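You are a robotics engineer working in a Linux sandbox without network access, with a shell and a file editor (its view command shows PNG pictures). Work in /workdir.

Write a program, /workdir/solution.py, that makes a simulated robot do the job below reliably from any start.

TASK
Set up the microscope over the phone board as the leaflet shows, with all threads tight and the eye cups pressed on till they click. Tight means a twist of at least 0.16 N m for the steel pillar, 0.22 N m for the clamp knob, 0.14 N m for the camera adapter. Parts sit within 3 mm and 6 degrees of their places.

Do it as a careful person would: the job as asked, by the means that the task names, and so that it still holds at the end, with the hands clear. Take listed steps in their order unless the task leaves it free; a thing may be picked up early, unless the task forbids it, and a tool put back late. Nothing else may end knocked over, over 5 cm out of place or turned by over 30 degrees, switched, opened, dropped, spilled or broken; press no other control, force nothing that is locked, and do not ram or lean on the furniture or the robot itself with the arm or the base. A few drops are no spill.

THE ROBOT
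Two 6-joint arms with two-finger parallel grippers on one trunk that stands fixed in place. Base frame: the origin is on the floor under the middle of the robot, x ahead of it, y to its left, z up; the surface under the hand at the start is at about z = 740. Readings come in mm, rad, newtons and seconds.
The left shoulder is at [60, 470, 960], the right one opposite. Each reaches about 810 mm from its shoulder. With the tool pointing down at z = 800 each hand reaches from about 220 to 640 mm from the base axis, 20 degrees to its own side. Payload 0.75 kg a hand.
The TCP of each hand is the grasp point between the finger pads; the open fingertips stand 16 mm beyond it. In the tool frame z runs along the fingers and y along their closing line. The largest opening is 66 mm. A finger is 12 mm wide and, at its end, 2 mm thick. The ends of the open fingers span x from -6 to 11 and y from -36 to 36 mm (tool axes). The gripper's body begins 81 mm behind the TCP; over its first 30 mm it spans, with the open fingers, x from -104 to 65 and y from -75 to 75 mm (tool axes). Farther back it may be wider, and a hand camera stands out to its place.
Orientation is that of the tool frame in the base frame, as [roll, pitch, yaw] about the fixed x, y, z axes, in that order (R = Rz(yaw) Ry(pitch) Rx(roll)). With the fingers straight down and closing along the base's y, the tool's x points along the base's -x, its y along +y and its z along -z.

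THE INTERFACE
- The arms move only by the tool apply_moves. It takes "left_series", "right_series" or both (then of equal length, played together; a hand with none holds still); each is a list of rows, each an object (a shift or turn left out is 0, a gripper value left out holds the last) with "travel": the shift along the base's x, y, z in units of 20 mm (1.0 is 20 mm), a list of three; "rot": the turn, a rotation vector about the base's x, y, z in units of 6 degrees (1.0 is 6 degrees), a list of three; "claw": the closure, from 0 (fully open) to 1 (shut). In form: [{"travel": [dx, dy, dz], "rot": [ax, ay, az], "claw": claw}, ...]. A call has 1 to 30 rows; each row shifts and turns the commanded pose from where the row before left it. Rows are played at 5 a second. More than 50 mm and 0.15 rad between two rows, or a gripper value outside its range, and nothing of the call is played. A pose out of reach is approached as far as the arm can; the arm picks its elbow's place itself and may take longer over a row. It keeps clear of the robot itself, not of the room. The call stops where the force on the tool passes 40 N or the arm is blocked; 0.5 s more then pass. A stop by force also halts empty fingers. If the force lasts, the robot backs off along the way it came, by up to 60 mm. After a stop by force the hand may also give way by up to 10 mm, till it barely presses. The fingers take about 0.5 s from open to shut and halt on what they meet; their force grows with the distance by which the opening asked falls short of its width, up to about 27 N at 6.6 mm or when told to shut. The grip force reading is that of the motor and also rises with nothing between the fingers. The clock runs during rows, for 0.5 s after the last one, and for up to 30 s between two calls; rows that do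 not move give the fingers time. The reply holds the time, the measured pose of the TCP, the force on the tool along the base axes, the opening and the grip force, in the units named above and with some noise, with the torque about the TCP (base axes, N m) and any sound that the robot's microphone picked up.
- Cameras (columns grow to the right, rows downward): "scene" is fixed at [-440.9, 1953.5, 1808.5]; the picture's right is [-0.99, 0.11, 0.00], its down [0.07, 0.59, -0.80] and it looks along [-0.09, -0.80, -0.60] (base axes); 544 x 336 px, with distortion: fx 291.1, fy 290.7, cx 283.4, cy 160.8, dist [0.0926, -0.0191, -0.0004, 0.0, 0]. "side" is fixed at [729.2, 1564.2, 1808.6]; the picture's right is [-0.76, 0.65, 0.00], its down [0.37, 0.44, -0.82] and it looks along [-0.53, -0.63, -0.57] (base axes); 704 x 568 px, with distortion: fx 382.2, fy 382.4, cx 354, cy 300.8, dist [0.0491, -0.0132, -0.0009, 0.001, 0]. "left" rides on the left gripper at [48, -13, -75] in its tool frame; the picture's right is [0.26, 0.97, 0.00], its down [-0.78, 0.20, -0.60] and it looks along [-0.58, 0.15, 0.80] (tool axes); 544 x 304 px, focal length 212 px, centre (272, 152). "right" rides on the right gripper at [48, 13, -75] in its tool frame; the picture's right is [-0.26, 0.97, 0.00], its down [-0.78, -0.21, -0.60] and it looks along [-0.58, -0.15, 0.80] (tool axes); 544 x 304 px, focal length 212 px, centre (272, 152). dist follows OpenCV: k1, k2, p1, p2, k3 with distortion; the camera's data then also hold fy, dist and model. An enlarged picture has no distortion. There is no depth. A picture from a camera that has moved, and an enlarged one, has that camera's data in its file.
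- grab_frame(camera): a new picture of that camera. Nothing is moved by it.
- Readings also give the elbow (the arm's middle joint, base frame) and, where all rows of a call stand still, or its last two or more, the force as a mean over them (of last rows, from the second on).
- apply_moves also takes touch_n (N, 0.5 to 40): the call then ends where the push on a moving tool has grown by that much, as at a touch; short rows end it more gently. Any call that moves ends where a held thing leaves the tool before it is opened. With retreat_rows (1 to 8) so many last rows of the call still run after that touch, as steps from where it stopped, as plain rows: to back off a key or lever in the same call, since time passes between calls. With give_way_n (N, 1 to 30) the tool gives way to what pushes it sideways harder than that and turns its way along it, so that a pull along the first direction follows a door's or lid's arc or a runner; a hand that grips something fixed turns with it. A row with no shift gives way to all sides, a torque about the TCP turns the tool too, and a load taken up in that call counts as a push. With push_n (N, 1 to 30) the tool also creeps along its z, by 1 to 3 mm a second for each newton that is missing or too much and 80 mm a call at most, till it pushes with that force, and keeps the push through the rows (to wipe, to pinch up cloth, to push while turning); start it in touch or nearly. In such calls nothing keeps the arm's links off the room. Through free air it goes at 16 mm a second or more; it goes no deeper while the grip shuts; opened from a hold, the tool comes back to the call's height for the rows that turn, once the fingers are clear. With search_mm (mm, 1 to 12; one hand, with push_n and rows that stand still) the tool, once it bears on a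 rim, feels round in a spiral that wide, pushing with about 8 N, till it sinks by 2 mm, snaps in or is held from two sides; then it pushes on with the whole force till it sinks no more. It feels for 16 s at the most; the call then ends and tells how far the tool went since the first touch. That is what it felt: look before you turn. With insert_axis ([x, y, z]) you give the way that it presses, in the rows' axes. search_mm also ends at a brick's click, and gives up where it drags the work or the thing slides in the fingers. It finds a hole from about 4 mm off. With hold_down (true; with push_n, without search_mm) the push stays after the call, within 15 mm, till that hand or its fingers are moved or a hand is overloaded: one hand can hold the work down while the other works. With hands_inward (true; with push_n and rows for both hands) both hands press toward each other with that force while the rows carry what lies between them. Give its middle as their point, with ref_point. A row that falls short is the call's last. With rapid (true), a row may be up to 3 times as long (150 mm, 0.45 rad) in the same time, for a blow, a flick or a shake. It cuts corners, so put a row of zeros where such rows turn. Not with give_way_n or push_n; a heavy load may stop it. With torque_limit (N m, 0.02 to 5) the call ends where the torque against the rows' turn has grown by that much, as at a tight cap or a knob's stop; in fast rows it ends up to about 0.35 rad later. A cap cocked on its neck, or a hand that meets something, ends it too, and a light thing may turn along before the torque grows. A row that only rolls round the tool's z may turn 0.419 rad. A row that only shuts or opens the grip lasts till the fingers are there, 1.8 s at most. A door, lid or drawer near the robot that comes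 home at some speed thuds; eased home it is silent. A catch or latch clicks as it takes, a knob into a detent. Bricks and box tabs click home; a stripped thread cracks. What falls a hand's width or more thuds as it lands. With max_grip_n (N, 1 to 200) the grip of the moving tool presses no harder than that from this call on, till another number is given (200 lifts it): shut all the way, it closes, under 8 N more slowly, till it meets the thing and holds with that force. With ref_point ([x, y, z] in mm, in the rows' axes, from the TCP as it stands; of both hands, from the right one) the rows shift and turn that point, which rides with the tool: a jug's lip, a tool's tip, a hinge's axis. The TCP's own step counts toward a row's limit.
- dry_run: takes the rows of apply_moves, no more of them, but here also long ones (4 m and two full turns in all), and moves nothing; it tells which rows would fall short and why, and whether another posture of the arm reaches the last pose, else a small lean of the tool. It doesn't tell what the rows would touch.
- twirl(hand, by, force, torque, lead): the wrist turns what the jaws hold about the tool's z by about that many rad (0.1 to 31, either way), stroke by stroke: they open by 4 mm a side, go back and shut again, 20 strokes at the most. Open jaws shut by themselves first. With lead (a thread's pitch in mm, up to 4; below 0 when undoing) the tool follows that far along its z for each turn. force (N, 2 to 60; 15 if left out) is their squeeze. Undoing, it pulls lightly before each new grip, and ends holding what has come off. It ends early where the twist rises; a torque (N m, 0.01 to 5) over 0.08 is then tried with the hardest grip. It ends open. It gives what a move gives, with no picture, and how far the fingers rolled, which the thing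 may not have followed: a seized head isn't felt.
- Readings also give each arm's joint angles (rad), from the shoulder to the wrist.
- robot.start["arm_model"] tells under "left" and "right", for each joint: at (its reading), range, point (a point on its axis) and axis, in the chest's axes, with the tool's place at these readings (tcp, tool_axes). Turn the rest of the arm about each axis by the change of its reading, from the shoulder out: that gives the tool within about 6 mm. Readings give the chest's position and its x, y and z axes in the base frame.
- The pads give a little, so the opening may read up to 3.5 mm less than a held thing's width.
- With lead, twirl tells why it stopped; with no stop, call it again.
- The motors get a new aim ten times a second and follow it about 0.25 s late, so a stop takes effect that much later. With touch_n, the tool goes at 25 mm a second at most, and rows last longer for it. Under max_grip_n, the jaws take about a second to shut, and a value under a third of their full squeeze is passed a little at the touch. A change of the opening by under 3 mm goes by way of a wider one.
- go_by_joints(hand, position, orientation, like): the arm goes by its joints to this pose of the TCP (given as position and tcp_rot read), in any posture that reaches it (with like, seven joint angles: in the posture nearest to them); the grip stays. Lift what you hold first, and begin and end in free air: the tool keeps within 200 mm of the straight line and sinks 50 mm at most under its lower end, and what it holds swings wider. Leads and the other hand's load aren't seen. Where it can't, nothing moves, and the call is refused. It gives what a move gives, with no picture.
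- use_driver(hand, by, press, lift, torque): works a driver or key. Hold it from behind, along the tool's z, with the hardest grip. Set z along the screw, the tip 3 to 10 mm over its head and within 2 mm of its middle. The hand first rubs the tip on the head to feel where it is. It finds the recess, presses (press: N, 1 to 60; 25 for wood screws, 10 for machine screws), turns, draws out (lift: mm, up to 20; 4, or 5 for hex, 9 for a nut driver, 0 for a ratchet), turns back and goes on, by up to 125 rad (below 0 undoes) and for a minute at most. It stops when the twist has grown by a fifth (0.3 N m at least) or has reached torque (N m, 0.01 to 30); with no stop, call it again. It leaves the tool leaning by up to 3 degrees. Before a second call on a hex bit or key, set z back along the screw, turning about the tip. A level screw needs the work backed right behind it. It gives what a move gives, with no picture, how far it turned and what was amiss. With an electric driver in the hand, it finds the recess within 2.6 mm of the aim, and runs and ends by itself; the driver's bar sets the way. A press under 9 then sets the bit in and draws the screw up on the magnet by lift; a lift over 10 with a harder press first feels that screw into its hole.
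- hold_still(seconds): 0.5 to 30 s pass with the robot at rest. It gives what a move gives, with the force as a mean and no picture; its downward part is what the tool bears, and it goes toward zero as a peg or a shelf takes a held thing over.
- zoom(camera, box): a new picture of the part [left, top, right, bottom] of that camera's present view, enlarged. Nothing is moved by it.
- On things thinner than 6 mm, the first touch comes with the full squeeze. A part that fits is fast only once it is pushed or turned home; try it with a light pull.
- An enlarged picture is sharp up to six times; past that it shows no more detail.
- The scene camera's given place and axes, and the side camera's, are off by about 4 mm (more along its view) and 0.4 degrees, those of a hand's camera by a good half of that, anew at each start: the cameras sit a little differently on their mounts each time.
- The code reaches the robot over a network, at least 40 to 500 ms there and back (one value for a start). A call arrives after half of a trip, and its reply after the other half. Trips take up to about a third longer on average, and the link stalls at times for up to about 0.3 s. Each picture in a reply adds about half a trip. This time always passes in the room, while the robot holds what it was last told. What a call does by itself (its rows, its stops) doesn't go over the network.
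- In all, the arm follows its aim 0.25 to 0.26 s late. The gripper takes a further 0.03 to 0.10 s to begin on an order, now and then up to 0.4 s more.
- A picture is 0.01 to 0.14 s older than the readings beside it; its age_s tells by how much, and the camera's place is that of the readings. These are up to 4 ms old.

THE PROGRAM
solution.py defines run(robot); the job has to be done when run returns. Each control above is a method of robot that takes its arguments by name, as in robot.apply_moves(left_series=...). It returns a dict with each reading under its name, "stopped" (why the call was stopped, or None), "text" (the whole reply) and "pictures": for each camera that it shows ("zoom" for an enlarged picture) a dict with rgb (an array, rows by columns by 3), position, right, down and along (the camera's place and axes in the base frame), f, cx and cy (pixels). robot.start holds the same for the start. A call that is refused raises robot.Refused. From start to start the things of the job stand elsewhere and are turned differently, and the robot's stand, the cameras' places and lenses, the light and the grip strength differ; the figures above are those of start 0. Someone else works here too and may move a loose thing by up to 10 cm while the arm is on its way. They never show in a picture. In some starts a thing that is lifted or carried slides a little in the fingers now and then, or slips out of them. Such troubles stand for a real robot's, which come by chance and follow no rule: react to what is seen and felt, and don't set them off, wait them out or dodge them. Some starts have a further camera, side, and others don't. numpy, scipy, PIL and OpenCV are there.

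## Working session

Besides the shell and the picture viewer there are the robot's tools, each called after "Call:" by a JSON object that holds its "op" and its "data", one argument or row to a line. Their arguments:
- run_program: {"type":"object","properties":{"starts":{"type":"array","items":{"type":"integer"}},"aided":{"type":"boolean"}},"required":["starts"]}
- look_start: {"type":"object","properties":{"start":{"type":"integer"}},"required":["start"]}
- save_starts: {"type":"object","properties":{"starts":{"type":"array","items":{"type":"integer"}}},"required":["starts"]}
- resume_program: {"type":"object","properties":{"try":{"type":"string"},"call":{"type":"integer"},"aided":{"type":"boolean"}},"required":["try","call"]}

Start 0 reads:
time_s: 0.0
left_position: [341.6, 88.0, 993.4]
left_tcp_rot: [3.124, -0.014, 3.138]
left_wrist_force: [-0.2, -0.4, 1.0]
left_moment: [0.0, 0.01, -0.01]
left_grip_width: 66.2
left_grip_force: 0.2
left_joint angles: [0.935, 0.431, 0.0, 1.189, 0.002, 1.546, 0.93]
left_elbow: [165.7, 325.0, 1208.3]
right_position: [408.8, -243.8, 1029.0]
right_tcp_rot: [-3.129, -0.017, -3.137]
right_wrist_force: [0.3, -0.1, 0.5]
right_moment: [-0.03, -0.03, 0.03]
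right_grip_width: 66.0
right_grip_force: 0.0
right_joint angles: [0.576, 0.208, 0.0, 1.405, 0.0, 1.55, 0.571]
right_elbow: [159.6, -403.6, 1242.3]
chest position: [-0.1, 0.1, 959.9]
chest axes: [[1.0, 0.0, 0.0], [0.0, 1.0, 0.0], [0.0, 0.0, 1.0]]
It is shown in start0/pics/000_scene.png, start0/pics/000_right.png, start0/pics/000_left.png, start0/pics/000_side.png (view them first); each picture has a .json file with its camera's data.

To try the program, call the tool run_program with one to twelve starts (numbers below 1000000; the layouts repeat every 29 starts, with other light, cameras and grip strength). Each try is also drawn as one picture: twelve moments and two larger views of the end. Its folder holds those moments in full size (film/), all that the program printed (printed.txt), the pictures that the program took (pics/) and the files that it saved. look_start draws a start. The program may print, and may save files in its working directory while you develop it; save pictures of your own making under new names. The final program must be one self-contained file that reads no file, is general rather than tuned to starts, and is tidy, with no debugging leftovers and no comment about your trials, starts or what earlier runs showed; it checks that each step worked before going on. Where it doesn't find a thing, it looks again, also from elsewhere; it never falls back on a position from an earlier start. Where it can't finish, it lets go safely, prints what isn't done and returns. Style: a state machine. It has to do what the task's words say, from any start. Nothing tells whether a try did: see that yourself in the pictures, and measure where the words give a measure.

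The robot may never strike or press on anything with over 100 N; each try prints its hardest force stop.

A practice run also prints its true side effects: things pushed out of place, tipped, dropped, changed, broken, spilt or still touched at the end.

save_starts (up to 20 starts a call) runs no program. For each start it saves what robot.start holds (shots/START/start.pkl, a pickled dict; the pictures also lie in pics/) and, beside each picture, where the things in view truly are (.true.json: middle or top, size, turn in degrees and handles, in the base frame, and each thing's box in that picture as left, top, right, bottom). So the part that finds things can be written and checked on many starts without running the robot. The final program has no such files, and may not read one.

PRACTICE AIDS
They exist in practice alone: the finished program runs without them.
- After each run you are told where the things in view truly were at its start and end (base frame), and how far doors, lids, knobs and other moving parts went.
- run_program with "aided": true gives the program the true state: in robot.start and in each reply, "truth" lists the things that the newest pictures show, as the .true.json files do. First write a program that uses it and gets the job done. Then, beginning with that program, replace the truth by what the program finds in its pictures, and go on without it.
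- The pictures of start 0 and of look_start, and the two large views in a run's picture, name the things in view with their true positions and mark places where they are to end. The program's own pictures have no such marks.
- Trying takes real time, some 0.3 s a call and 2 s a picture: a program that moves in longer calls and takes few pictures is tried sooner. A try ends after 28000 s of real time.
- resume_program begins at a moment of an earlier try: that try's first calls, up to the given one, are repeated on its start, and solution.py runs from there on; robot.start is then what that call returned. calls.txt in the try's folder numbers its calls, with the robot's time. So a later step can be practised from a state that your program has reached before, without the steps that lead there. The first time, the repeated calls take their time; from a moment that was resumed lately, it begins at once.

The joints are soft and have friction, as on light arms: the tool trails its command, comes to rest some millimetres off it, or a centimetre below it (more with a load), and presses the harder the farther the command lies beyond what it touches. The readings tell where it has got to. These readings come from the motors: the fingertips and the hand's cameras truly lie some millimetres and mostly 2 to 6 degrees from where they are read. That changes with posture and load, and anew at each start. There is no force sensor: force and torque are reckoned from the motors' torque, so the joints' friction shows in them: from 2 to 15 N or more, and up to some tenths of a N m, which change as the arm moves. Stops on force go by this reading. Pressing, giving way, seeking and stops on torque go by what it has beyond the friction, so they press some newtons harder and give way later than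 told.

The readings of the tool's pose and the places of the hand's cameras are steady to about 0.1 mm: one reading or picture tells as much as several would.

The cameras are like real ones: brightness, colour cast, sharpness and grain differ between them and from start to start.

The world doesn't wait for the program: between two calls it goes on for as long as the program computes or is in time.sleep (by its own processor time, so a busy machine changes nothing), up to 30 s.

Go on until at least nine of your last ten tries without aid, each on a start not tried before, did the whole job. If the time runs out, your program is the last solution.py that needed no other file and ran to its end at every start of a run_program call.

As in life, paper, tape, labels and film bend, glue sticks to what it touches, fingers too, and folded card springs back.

```bash
cd /workdir; ls -laR . | head -50; cat start0/pics/*.json; nproc; python3 -V; python3 -c "import cv2, scipy, numpy; print(cv2.__version__, scipy.__version__, numpy.__version__)"
```

```text
.:
total 16
drwxr-xr-x  4 agent agent 4096 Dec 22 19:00 .
drwxr-xr-x 22 root  root  4096 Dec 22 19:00 ..
drwxr-xr-x  2 agent agent 4096 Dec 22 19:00 pics
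drwxr-xr-x  3 agent agent 4096 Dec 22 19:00 start0

./pics:
total 8
drwxr-xr-x 2 agent agent 4096 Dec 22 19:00 .
drwxr-xr-x 4 agent agent 4096 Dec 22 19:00 ..

./start0:
total 12
drwxr-xr-x 3 agent agent 4096 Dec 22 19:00 .
drwxr-xr-x 4 agent agent 4096 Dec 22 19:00 ..
drwxr-xr-x 2 agent agent 4096 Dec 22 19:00 pics

./start0/pics:
total 1268
drwxr-xr-x 2 agent agent   4096 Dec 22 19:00 .
drwxr-xr-x 3 agent agent   4096 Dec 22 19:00 ..
-rw-r--r-- 1 agent agent    194 Jan  1  1970 000_left.json
-rw-r--r-- 1 agent agent 235515 Jan  1  1970 000_left.png
-rw-r--r-- 1 agent agent    199 Jan  1  1970 000_right.json
-rw-r--r-- 1 agent agent 228006 Jan  1  1970 000_right.png
-rw-r--r-- 1 agent agent    272 Jan  1  1970 000_scene.json
-rw-r--r-- 1 agent agent 273878 Jan  1  1970 000_scene.png
-rw-r--r-- 1 agent agent    275 Jan  1  1970 000_side.json
-rw-r--r-- 1 agent agent 530761 Jan  1  1970 000_side.png
{"position": [296.0, 75.5, 1068.7], "right": [-0.2514, 0.9676, 0.0194], "down": [0.7846, 0.192, 0.5896], "along": [0.5668, 0.1635, -0.8074], "f": 211.6, "cx": 272.0, "cy": 152.0, "age_s": 0.022}{"position": [362.5, -230.5, 1104.5], "right": [0.2519, 0.9677, -0.0163], "down": [0.7861, -0.1947, 0.5865], "along": [0.5644, -0.1606, -0.8098], "f": 211.6, "cx": 272.0, "cy": 152.0, "age_s": 0.019}{"position": [-440.9, 1953.5, 1808.5], "right": [-0.9936, 0.1126, 0.0], "down": [0.0671, 0.5922, -0.803], "along": [-0.0904, -0.7979, -0.596], "f": 291.1, "cx": 283.4, "cy": 160.8, "fy": 290.7, "dist": [0.0926, -0.0191, -0.0004, 0.0, 0], "model": "radial", "age_s": 0.017}{"position": [729.2, 1564.2, 1808.6], "right": [-0.7639, 0.6454, 0.0], "down": [0.3693, 0.4371, -0.8201], "along": [-0.5293, -0.6265, -0.5722], "f": 382.2, "cx": 354.0, "cy": 300.8, "fy": 382.4, "dist": [0.0491, -0.0132, -0.0009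, 0.001, 0], "model": "radial", "age_s": 0.028}2
Python 3.13.15
4.12.0 1.16.1 2.3.5
```

View /workdir/start0/pics/000_scene.png

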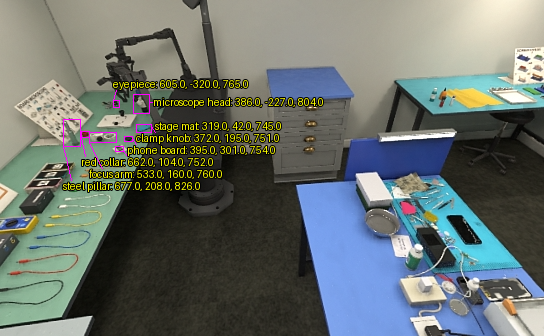

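View /workdir/start0/pics/000_side.png

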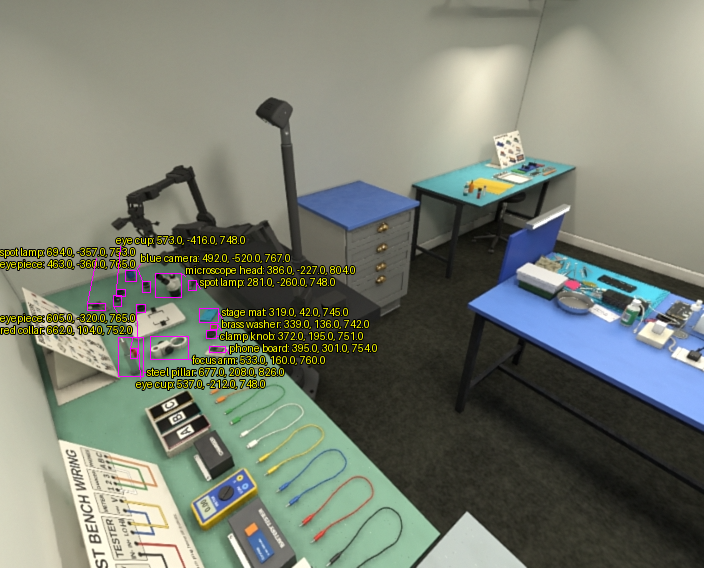

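View /workdir/start0/pics/000_left.png

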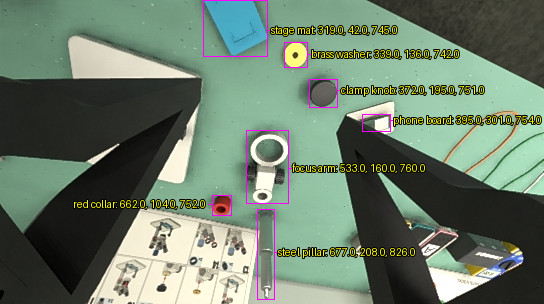

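View /workdir/start0/pics/000_right.png

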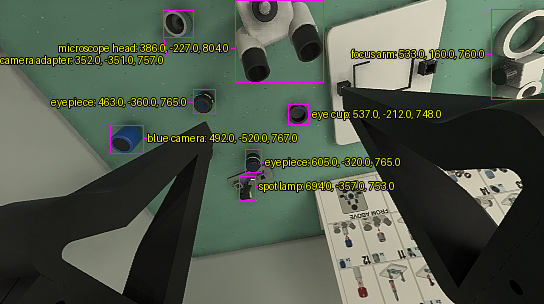

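Call:
{"op": "save_starts", "data": {
  "starts": [0,1,2,3,4,5,6,7,8,9,10,11,12,13,14,15,16,17,18,19]
}}

```text
shots/0: start.pkl, pics/000_scene.true.json, pics/000_right.true.json, pics/000_left.true.json, pics/000_side.true.json
shots/1: start.pkl, pics/000_scene.true.json, pics/000_right.true.json, pics/000_left.true.json, pics/000_side.true.json
shots/2: start.pkl, pics/000_scene.true.json, pics/000_right.true.json, pics/000_left.true.json, pics/000_side.true.json
shots/3: start.pkl, pics/000_scene.true.json, pics/000_right.true.json, pics/000_left.true.json, pics/000_side.true.json
shots/4: start.pkl, pics/000_scene.true.json, pics/000_right.true.json, pics/000_left.true.json, pics/000_side.true.json
shots/5: start.pkl, pics/000_scene.true.json, pics/000_right.true.json, pics/000_left.true.json, pics/000_side.true.json
shots/6: start.pkl, pics/000_scene.true.json, pics/000_right.true.json, pics/000_left.true.json, pics/000_side.true.json
shots/7: start.pkl, pics/000_scene.true.json, pics/000_right.true.json, pics/000_left.true.json, pics/000_side.true.json
shots/8: start.pkl, pics/000_scene.true.json, pics/000_right.true.json, pics/000_left.true.json, pics/000_side.true.json
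shots/9: start.pkl, pics/000_scene.true.json, pics/000_right.true.json, pics/000_left.true.json, pics/000_side.true.json
shots/10: start.pkl, pics/000_scene.true.json, pics/000_right.true.json, pics/000_left.true.json, pics/000_side.true.json
shots/11: start.pkl, pics/000_scene.true.json, pics/000_right.true.json, pics/000_left.true.json, pics/000_side.true.json
shots/12: start.pkl, pics/000_scene.true.json, pics/000_right.true.json, pics/000_left.true.json, pics/000_side.true.json
shots/13: start.pkl, pics/000_scene.true.json, pics/000_right.true.json, pics/000_left.true.json, pics/000_side.true.json
shots/14: start.pkl, pics/000_scene.true.json, pics/000_right.true.json, pics/000_left.true.json, pics/000_side.true.json
shots/15: start.pkl, pics/000_scene.true.json, pics/000_right.true.json, pics/000_left.true.json, pics/000_side.true.json
shots/16: start.pkl, pics/000_scene.true.json, pics/000_right.true.json, pics/000_left.true.json, pics/000_side.true.json
shots/17: start.pkl, pics/000_scene.true.json, pics/000_right.true.json, pics/000_left.true.json, pics/000_side.true.json
shots/18: start.pkl, pics/000_scene.true.json, pics/000_right.true.json, pics/000_left.true.json, pics/000_side.true.json
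shots/19: start.pkl, pics/000_scene.true.json, pics/000_right.true.json, pics/000_left.true.json, pics/000_side.true.json
```

Call:
{"op": "look_start", "data": {
  "start": 1
}}

```text
time_s: 0.0
left_position: [282.6, 64.0, 1074.6]
left_tcp_rot: [3.121, -0.01, 3.138]
left_wrist_force: [0.3, -0.4, 0.0]
left_moment: [0.01, -0.02, 0.0]
left_grip_width: 65.9
left_grip_force: 0.0
left_joint angles: [1.068, 0.41, 0.0, 0.949, 0.0, 1.805, 1.065]
left_elbow: [144.9, 318.4, 1208.8]
right_position: [368.9, -354.7, 1063.0]
right_tcp_rot: [-3.136, -0.016, 3.141]
right_wrist_force: [0.2, 0.5, 0.0]
right_moment: [-0.02, 0.03, -0.01]
right_grip_width: 65.8
right_grip_force: 0.1
right_joint angles: [0.356, -0.087, 0.0, 1.663, 0.002, 1.585, 0.354]
right_elbow: [92.3, -457.6, 1264.1]
chest position: [0.0, 0.0, 960.0]
chest axes: [[1.0, 0.0, 0.0], [0.0, 1.0, 0.0], [0.0, 0.0, 1.0]]
pictures: runs/002_start1/pics/000_scene.png, runs/002_start1/pics/000_right.png, runs/002_start1/pics/000_left.png, runs/002_start1/pics/000_side.png
```

```bash
cd /workdir; ls shots/0 shots/0/pics; cat shots/0/pics/000_side.true.json; echo; python3 -c "
import pickle
d=pickle.load(open('shots/0/start.pkl','rb'))
for k,v in d.items():
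    if k=='pictures':
        for c,p in v.items(): print(c,{a:(b if a!='rgb' else b.shape) for a,b in p.items()})
    else: print(k,':',v)
"
```

```text
shots/0:
pics
start.pkl

shots/0/pics:
000_left.json
000_left.png
000_left.true.json
000_right.json
000_right.png
000_right.true.json
000_scene.json
000_scene.png
000_scene.true.json
000_side.json
000_side.png
000_side.true.json
{"time_s": 0.0, "things": [{"name": "stage mat", "centre": [319.0, 42.0, 745.0], "size": [88.0, 56.0, 9.0], "yaw": -136.0, "tilt": 0, "foot_top_z": [740.0, 749.0], "box": [199, 308, 218, 322]}, {"name": "phone board", "centre": [395.0, 301.0, 754.0], "size": [58.0, 26.0, 5.0], "yaw": -53.0, "tilt": 0, "foot_top_z": [752.0, 757.0], "box": [209, 346, 225, 352]}, {"name": "red collar", "centre": [662.0, 104.0, 752.0], "size": [36.0, 34.0, 25.0], "yaw": -96.0, "tilt": 0, "foot_top_z": [740.0, 765.0], "box": [130, 348, 137, 358]}, {"name": "focus arm", "centre": [533.0, 160.0, 760.0], "size": [70.0, 140.0, 40.0], "yaw": -79.0, "tilt": 0, "foot_top_z": [740.0, 780.0], "box": [150, 336, 188, 359]}, {"name": "brass washer", "centre": [339.0, 136.0, 742.0], "size": [32.0, 30.0, 5.0], "yaw": 10.0, "tilt": 0, "foot_top_z": [740.0, 745.0], "box": [210, 324, 217, 329]}, {"name": "microscope head", "centre": [386.0, -227.0, 804.0], "size": [94.0, 84.0, 128.0], "yaw": 97.0, "tilt": 0, "foot_top_z": [740.0, 868.0], "box": [155, 273, 181, 297]}, {"name": "eyepiece", "centre": [463.0, -360.0, 765.0], "size": [30.0, 30.0, 50.0], "yaw": -115.0, "tilt": 0, "foot_top_z": [740.0, 790.0], "box": [142, 281, 150, 292]}, {"name": "eyepiece", "centre": [605.0, -320.0, 765.0], "size": [30.0, 30.0, 50.0], "yaw": -155.0, "tilt": 0, "foot_top_z": [740.0, 790.0], "box": [113, 295, 121, 306]}, {"name": "blue camera", "centre":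 [492.0, -520.0, 767.0], "size": [38.0, 38.0, 54.0], "yaw": -161.0, "tilt": 0, "foot_top_z": [740.0, 794.0], "box": [125, 270, 136, 281]}, {"name": "spot lamp", "centre": [694.0, -357.0, 753.0], "size": [31.0, 20.0, 81.0], "yaw": 54.0, "tilt": 96, "foot_top_z": [737.0, 768.0], "box": [87, 303, 105, 310]}, {"name": "spot lamp", "centre": [281.0, -260.0, 748.0], "size": [31.0, 20.0, 81.0], "yaw": -39.0, "tilt": 87, "foot_top_z": [735.0, 761.0], "box": [188, 280, 196, 290]}, {"name": "steel pillar", "centre": [677.0, 208.0, 826.0], "size": [40.0, 38.0, 173.0], "yaw": -98.0, "tilt": 0, "foot_top_z": [740.0, 913.0], "box": [118, 337, 143, 376]}, {"name": "clamp knob", "centre": [372.0, 195.0, 751.0], "size": [40.0, 40.0, 22.0], "yaw": 15.0, "tilt": 0, "foot_top_z": [740.0, 762.0], "box": [206, 330, 216, 338]}, {"name": "eye cup", "centre": [573.0, -416.0, 748.0], "size": [36.0, 34.0, 16.0], "yaw": -81.0, "tilt": 0, "foot_top_z": [740.0, 756.0], "box": [116, 289, 125, 296]}, {"name": "eye cup", "centre": [537.0, -212.0, 748.0], "size": [36.0, 34.0, 16.0], "yaw": -26.0, "tilt": 0, "foot_top_z": [740.0, 756.0], "box": [136, 304, 145, 312]}, {"name": "camera adapter", "centre": [352.0, -351.0, 757.0], "size": [30.0, 29.0, 34.0], "yaw": 141.0, "tilt": 0, "foot_top_z": [740.0, 774.0]}]}
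stopped : None
text : time_s: 0.0
left_position: [341.6, 88.0, 993.4]
left_tcp_rot: [3.124, -0.014, 3.138]
left_wrist_force: [-0.2, -0.4, 1.0]
left_moment: [0.0, 0.01, -0.01]
left_grip_width: 66.2
left_grip_force: 0.2
left_joint angles: [0.935, 0.431, 0.0, 1.189, 0.002, 1.546, 0.93]
left_elbow: [165.7, 325.0, 1208.3]
right_position: [408.8, -243.8, 1029.0]
right_tcp_rot: [-3.129, -0.017, -3.137]
right_wrist_force: [0.3, -0.1, 0.5]
right_moment: [-0.03, -0.03, 0.03]
right_grip_width: 66.0
right_grip_force: 0.0
right_joint angles: [0.576, 0.208, 0.0, 1.405, 0.0, 1.55, 0.571]
right_elbow: [159.6, -403.6, 1242.3]
chest position: [-0.1, 0.1, 959.9]
chest axes: [[1.0, 0.0, 0.0], [0.0, 1.0, 0.0], [0.0, 0.0, 1.0]]
time_s : 0.0
left_position : [341.6, 88.0, 993.4]
left_tcp_rot : [3.124, -0.014, 3.138]
left_wrist_force : [-0.2, -0.4, 1.0]
left_moment : [0.0, 0.01, -0.01]
left_grip_width : 66.2
left_grip_force : 0.2
left_joint angles : [0.935, 0.431, 0.0, 1.189, 0.002, 1.546, 0.93]
left_elbow : [165.7, 325.0, 1208.3]
right_position : [408.8, -243.8, 1029.0]
right_tcp_rot : [-3.129, -0.017, -3.137]
right_wrist_force : [0.3, -0.1, 0.5]
right_moment : [-0.03, -0.03, 0.03]
right_grip_width : 66.0
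right_grip_force : 0.0
right_joint angles : [0.576, 0.208, 0.0, 1.405, 0.0, 1.55, 0.571]
right_elbow : [159.6, -403.6, 1242.3]
chest position : [-0.1, 0.1, 959.9]
chest axes : [[1.0, 0.0, 0.0], [0.0, 1.0, 0.0], [0.0, 0.0, 1.0]]
scene {'position': array([-440.9, 1953.5, 1808.5]), 'right': array([-0.9936,  0.1126,  0.    ]), 'down': array([ 0.0671,  0.5922, -0.803 ]), 'along': array([-0.0904, -0.7979, -0.596 ]), 'f': 291.1, 'cx': 283.4, 'cy': 160.8, 'fy': 290.7, 'dist': array([ 0.0926, -0.0191, -0.0004,  0.    ,  0.    ]), 'model': 'radial', 'age_s': 0.017, 'rgb': (336, 544, 3)}
right {'position': array([ 362.5, -230.5, 1104.5]), 'right': array([ 0.2519,  0.9677, -0.0163]), 'down': array([ 0.7861, -0.1947,  0.5865]), 'along': array([ 0.5644, -0.1606, -0.8098]), 'f': 211.6, 'cx': 272.0, 'cy': 152.0, 'age_s': 0.019, 'rgb': (304, 544, 3)}
left {'position': array([ 296. ,   75.5, 1068.7]), 'right': array([-0.2514,  0.9676,  0.0194]), 'down': array([0.7846, 0.192 , 0.5896]), 'along': array([ 0.5668,  0.1635, -0.8074]), 'f': 211.6, 'cx': 272.0, 'cy': 152.0, 'age_s': 0.022, 'rgb': (304, 544, 3)}
side {'position': array([ 729.2, 1564.2, 1808.6]), 'right': array([-0.7639,  0.6454,  0.    ]), 'down': array([ 0.3693,  0.4371, -0.8201]), 'along': array([-0.5293, -0.6265, -0.5722]), 'f': 382.2, 'cx': 354.0, 'cy': 300.8, 'fy': 382.4, 'dist': array([ 0.0491, -0.0132, -0.0009,  0.001 ,  0.    ]), 'model': 'radial', 'age_s': 0.028, 'rgb': (568, 704, 3)}
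arm_model : {'left': {'at': [0.93462, 0.43179, 0.0, 1.18787, 0.00175, 1.54549, 0.92974], 'range': [[-3.05433, 3.05433], [-1.81514, 1.22173], [0.0, 0.0], [0.03491, 3.10669], [-3.05433, 3.05433], [-1.8326, 2.19911], [-3.05433, 3.05433]], 'point': [[60.0, 470.0, -48.0], [60.0, 470.0, 0.0], [60.0, 470.0, 0.0], [166.7, 325.5, 247.5], [285.4, 164.8, 237.8], [344.7, 84.4, 232.9], [343.1, 86.3, 128.1]], 'axis': [[0.0, 0.0, -1.0], [0.8044, 0.5941, 0.0], [0.0, 0.0, 0.0], [0.8044, 0.5941, 0.0], [-0.5934, 0.8034, 0.0489], [0.8044, 0.5941, -0.0018], [0.0155, -0.0179, 0.9997]], 'slides': [False, False, False, False, False, False, False], 'tcp': [341.7, 88.0, 33.2], 'tool_axes': [[-0.9999, 0.004, 0.0147], [0.0043, 0.9998, 0.0179], [-0.0147, 0.0179, -0.9997]]}, 'right': {'at': [0.57561, 0.20804, 0.0, 1.40447, 0.00017, 1.55055, 0.5702], 'range': [[-3.05433, 3.05433], [-1.81514, 1.22173], [0.0, 0.0], [0.03491, 3.10669], [-3.05433, 3.05433], [-1.8326, 2.19911], [-3.05433, 3.05433]], 'point': [[60.0, -470.0, -48.1], [60.0, -470.0, 0.0], [60.0, -470.0, 0.0], [160.9, -404.5, 281.2], [328.5, -295.8, 272.9], [412.3, -241.4, 268.7], [410.4, -242.6, 164.0]], 'axis': [[0.0, 0.0, 1.0], [-0.5443, 0.8389, 0.0], [0.0, 0.0, 0.0], [-0.5443, 0.8389, 0.0], [0.8382, 0.5438, -0.0417], [-0.5443, 0.8389, 0.0002], [-0.0182, -0.0115, -0.9998]], 'slides': [False, False, False, False, False, False, False], 'tcp': [408.8, -243.7, 69.0], 'tool_axes': [[-0.9998, -0.0045, 0.0174], [-0.0047, 0.9999, -0.0114], [-0.0174, -0.0115, -0.9998]]}}
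```

View /workdir/runs/002_start1/pics/000_left.png

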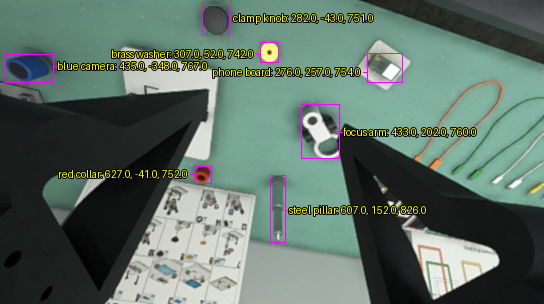

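View /workdir/runs/002_start1/pics/000_right.png

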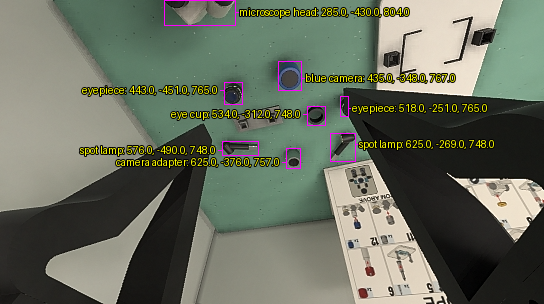

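```bash
cd /workdir; cat > solution.py <<'EOF'
import numpy as np
def run(robot):
    print([a for a in dir(robot) if not a.startswith('_')])
    r = robot.zoom(camera='left', box=[60,190,270,304])
    print(r['text']); print({k:(v if k!='rgb' else v.shape) for k,v in r['pictures']['zoom'].items()})
    r = robot.zoom(camera='side', box=[10,270,130,410])
    r = robot.zoom(camera='scene', box=[0,70,100,150])
    r = robot.zoom(camera='side', box=[80,255,240,385])
    # left hand up and over toward the leaflet
    rows=[{"travel":[0.5,-0.4,0.25],"rot":[0,0,0]} for i in range(10)]
    r = robot.apply_moves(left_series=rows, right_series=[{"travel":[-0.2,-0.6,0.2]} for i in range(10)])
    print(r['text']); print(r.keys(), r['pictures'].keys())
    rows=[{"travel":[0,0,0],"rot":[0,-0.5,0]} for i in range(10)]
    r = robot.apply_moves(left_series=rows)
    print(r['text'])
    r = robot.grab_frame(camera='left')
    print(r['text'])
EOF
```

```text
(no output)
```

Call:
{"op": "run_program", "data": {
  "starts": [0],
  "aided": true
}}

```text
start 0: the program ran to its end; ended at 5 s after 7 calls; force stops 0; side effects: none; picture: runs/003_start0/film.png
truly, at the start (base frame, mm): stage mat middle [319.0, 42.0, 745.0], turned -136.0 degrees; phone board middle [395.0, 301.0, 754.0], turned -53.0 degrees; red collar middle [662.0, 104.0, 752.0], turned -96.0 degrees; focus arm middle [533.0, 160.0, 760.0], turned -79.0 degrees; brass washer middle [339.0, 136.0, 742.0], turned 10.0 degrees; microscope head middle [386.0, -227.0, 804.0], turned 97.0 degrees; eyepiece middle [463.0, -360.0, 765.0], turned -115.0 degrees; eyepiece middle [605.0, -320.0, 765.0], turned -155.0 degrees; blue camera middle [492.0, -520.0, 767.0], turned -161.0 degrees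; spot lamp middle [694.0, -357.0, 753.0], turned 54.0 degrees; spot lamp middle [281.0, -260.0, 748.0], turned -39.0 degrees; steel pillar middle [677.0, 208.0, 826.0], turned -98.0 degrees; clamp knob middle [372.0, 195.0, 751.0], turned 15.0 degrees; eye cup middle [573.0, -416.0, 748.0], turned -81.0 degrees; eye cup middle [537.0, -212.0, 748.0], turned -26.0 degrees; camera adapter middle [352.0, -351.0, 757.0], turned 141.0 degrees
truly, at the end (base frame, mm): stage mat middle [319.0, 42.0, 745.0], turned -136.0 degrees; phone board middle [395.0, 301.0, 754.0], turned -53.0 degrees; red collar middle [662.0, 104.0, 752.0], turned -96.0 degrees; focus arm middle [533.0, 160.0, 760.0], turned -79.0 degrees; brass washer middle [339.0, 136.0, 742.0], turned 10.0 degrees; microscope head middle [386.0, -227.0, 804.0], turned 97.0 degrees; eyepiece middle [463.0, -360.0, 765.0], turned -115.0 degrees; eyepiece middle [605.0, -320.0, 765.0], turned -155.0 degrees; blue camera middle [492.0, -520.0, 767.0], turned -161.0 degrees; spot lamp middle [694.0, -357.0, 753.0], turned 54.0 degrees; spot lamp middle [281.0, -260.0, 748.0], turned -39.0 degrees; steel pillar middle [677.0, 208.0, 826.0], turned -98.0 degrees; clamp knob middle [372.0, 195.0, 751.0], turned 15.0 degrees; eye cup middle [573.0, -416.0, 748.0], turned -81.0 degrees; eye cup middle [537.0, -212.0, 748.0], turned -26.0 degrees; camera adapter middle [352.0, -351.0, 757.0], turned 141.0 degrees
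. ,   75.5, 1068.7]), 'right': array([-0.2514,  0.9676,  0.0194]), 'down': array([0.7846, 0.192 , 0.5896]), 'along': array([ 0.5668,  0.1635, -0.8074]), 'f': 548.2, 'cx': 549.2, 'cy': -89.8, 'age_s': 0.033, 'rgb': (304, 544, 3)}
time_s: 2.6
left_position: [393.1, 43.3, 1018.1]
left_tcp_rot: [3.117, -0.02, 3.138]
left_wrist_force: [-3.6, 3.3, -0.4]
left_moment: [-0.03, -0.03, 0.05]
left_grip_width: 66.2
left_grip_force: 0.1
left_joint angles: [0.908, 0.89, 0.0, 0.288, 0.002, 1.997, 0.902]
left_elbow: [228.4, 257.6, 1104.0]
left hand out of reach, approached as far as the arm can: row 6 (row 6: the arm is stretched; short by 8.0 mm and 0.0 rad)
right_position: [387.3, -311.7, 1052.5]
right_tcp_rot: [-3.135, -0.017, -3.138]
right_wrist_force: [3.7, 1.4, 0.8]
right_moment: [0.0, -0.06, -0.06]
right_grip_width: 66.0
right_grip_force: 0.0
right_joint angles: [0.45, 0.026, 0.0, 1.564, 0.002, 1.571, 0.445]
right_elbow: [118.6, -438.2, 1258.2]
left joints allow a turn about the tool's z of: [3.84, -2.094]
right joints allow a turn about the tool's z of: [2.618, -3.491]
chest position: [-0.1, 0.1, 959.9]
chest axes: [[1.0, 0.0, 0.0], [0.0, 1.0, 0.0], [0.0, 0.0, 1.0]]
dict_keys(['stopped', 'text', 'time_s', 'left_position', 'left_tcp_rot', 'left_wrist_force', 'left_moment', 'left_grip_width', 'left_grip_force', 'left_joint angles', 'left_elbow', 'left hand out of reach, approached as far as the arm can', 'right_position', 'right_tcp_rot', 'right_wrist_force', 'right_moment', 'right_grip_width', 'right_grip_force', 'right_joint angles', 'right_elbow', "left joints allow a turn about the tool's z of", "right joints allow a turn about the tool's z of", 'chest position', 'chest axes', 'truth', 'pictures']) dict_keys([])
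time_s: 5.2
left_position: [397.9, 43.9, 1011.8]
left_tcp_rot: [3.107, 0.496, 3.117]
left_wrist_force: [4.5, -7.3, 1.4]
left_moment: [0.04, 0.06, -0.02]
left_grip_width: 66.2
left_grip_force: 0.1
left_joint angles: [1.058, 0.494, 0.0, 1.103, -0.454, 1.332, 1.103]
left_elbow: [154.5, 299.5, 1195.8]
right_position: [386.9, -312.1, 1052.3]
right_tcp_rot: [-3.135, -0.02, -3.138]
right_wrist_force: [3.3, 2.1, 0.7]
right_moment: [0.01, -0.06, -0.04]
right_grip_width: 66.0
right_grip_force: 0.0
right_joint angles: [0.45, 0.026, 0.0, 1.566, 0.002, 1.571, 0.445]
right_elbow: [118.6, -438.2, 1258.2]
left joints allow a turn about the tool's z of: [4.014, -1.92]
chest position: [-0.1, 0.1, 959.9]
chest axes: [[1.0, 0.0, 0.0], [0.0, 1.0, 0.0], [0.0, 0.0, 1.0]]
taken
```

```bash
cd /workdir; ls -R runs/003_start0; cat runs/003_start0/calls.txt; head -c 1500 runs/003_start0/printed.txt
```

```text
runs/003_start0:
calls.txt
film
film.png
pics
printed.txt
solution.py

runs/003_start0/film:
00_0s.png
01_0s.png
02_0s.png
03_5s.png
04_5s.png
05_5s.png
06_5s.png
07_5s.png
08_5s.png
09_5s.png
10_5s.png
11_5s.png

runs/003_start0/pics:
000_left.json
000_left.png
000_right.json
000_right.png
000_scene.json
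000_scene.png
000_side.json
000_side.png
001_zoom.json
001_zoom.png
002_zoom.json
002_zoom.png
003_zoom.json
003_zoom.png
004_zoom.json
004_zoom.png
008_left.json
008_left.png
1 0.1 s zoom
2 0.3 s zoom
3 0.5 s zoom
4 0.7 s zoom
5 2.6 s apply_moves
6 5.2 s apply_moves
7 5.4 s grab_frame
['Refused', 'start']
2.59 times; it has an f, cx and cy of its own
{'position': array([ 296. ,   75.5, 1068.7]), 'right': array([-0.2514,  0.9676,  0.0194]), 'down': array([0.7846, 0.192 , 0.5896]), 'along': array([ 0.5668,  0.1635, -0.8074]), 'f': 548.2, 'cx': 549.2, 'cy': -89.8, 'age_s': 0.033, 'rgb': (304, 544, 3)}
time_s: 2.6
left_position: [393.1, 43.3, 1018.1]
left_tcp_rot: [3.117, -0.02, 3.138]
left_wrist_force: [-3.6, 3.3, -0.4]
left_moment: [-0.03, -0.03, 0.05]
left_grip_width: 66.2
left_grip_force: 0.1
left_joint angles: [0.908, 0.89, 0.0, 0.288, 0.002, 1.997, 0.902]
left_elbow: [228.4, 257.6, 1104.0]
left hand out of reach, approached as far as the arm can: row 6 (row 6: the arm is stretched; short by 8.0 mm and 0.0 rad)
right_position: [387.3, -311.7, 1052.5]
right_tcp_rot: [-3.135, -0.017, -3.138]
right_wrist_force: [3.7, 1.4, 0.8]
right_moment: [0.0, -0.06, -0.06]
right_grip_width: 66.0
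right_grip_force: 0.0
right_joint angles: [0.45, 0.026, 0.0, 1.564, 0.002, 1.571, 0.445]
right_elbow: [118.6, -438.2, 1258.2]
left joints allow a turn about the tool's z of: [3.84, -2.094]
right joints allow a turn about the tool's z of: [2.618, -3.491]
chest position: [-0.1, 0.1, 959.9]
chest axes: [[1.0, 0.0, 0.0], [0.0, 1.0, 0.0], [0.0, 0.0, 1.0]]
dict_keys(['stopped', 'text', 'time_s', 'left_position', 'left_tcp_rot', 'left_wrist_force', 'left_moment', 'left_grip_width', 'left_grip_force', 'left_joint angles', 'left_elbow', 'left hand out of reach, approached as far as the ar
```

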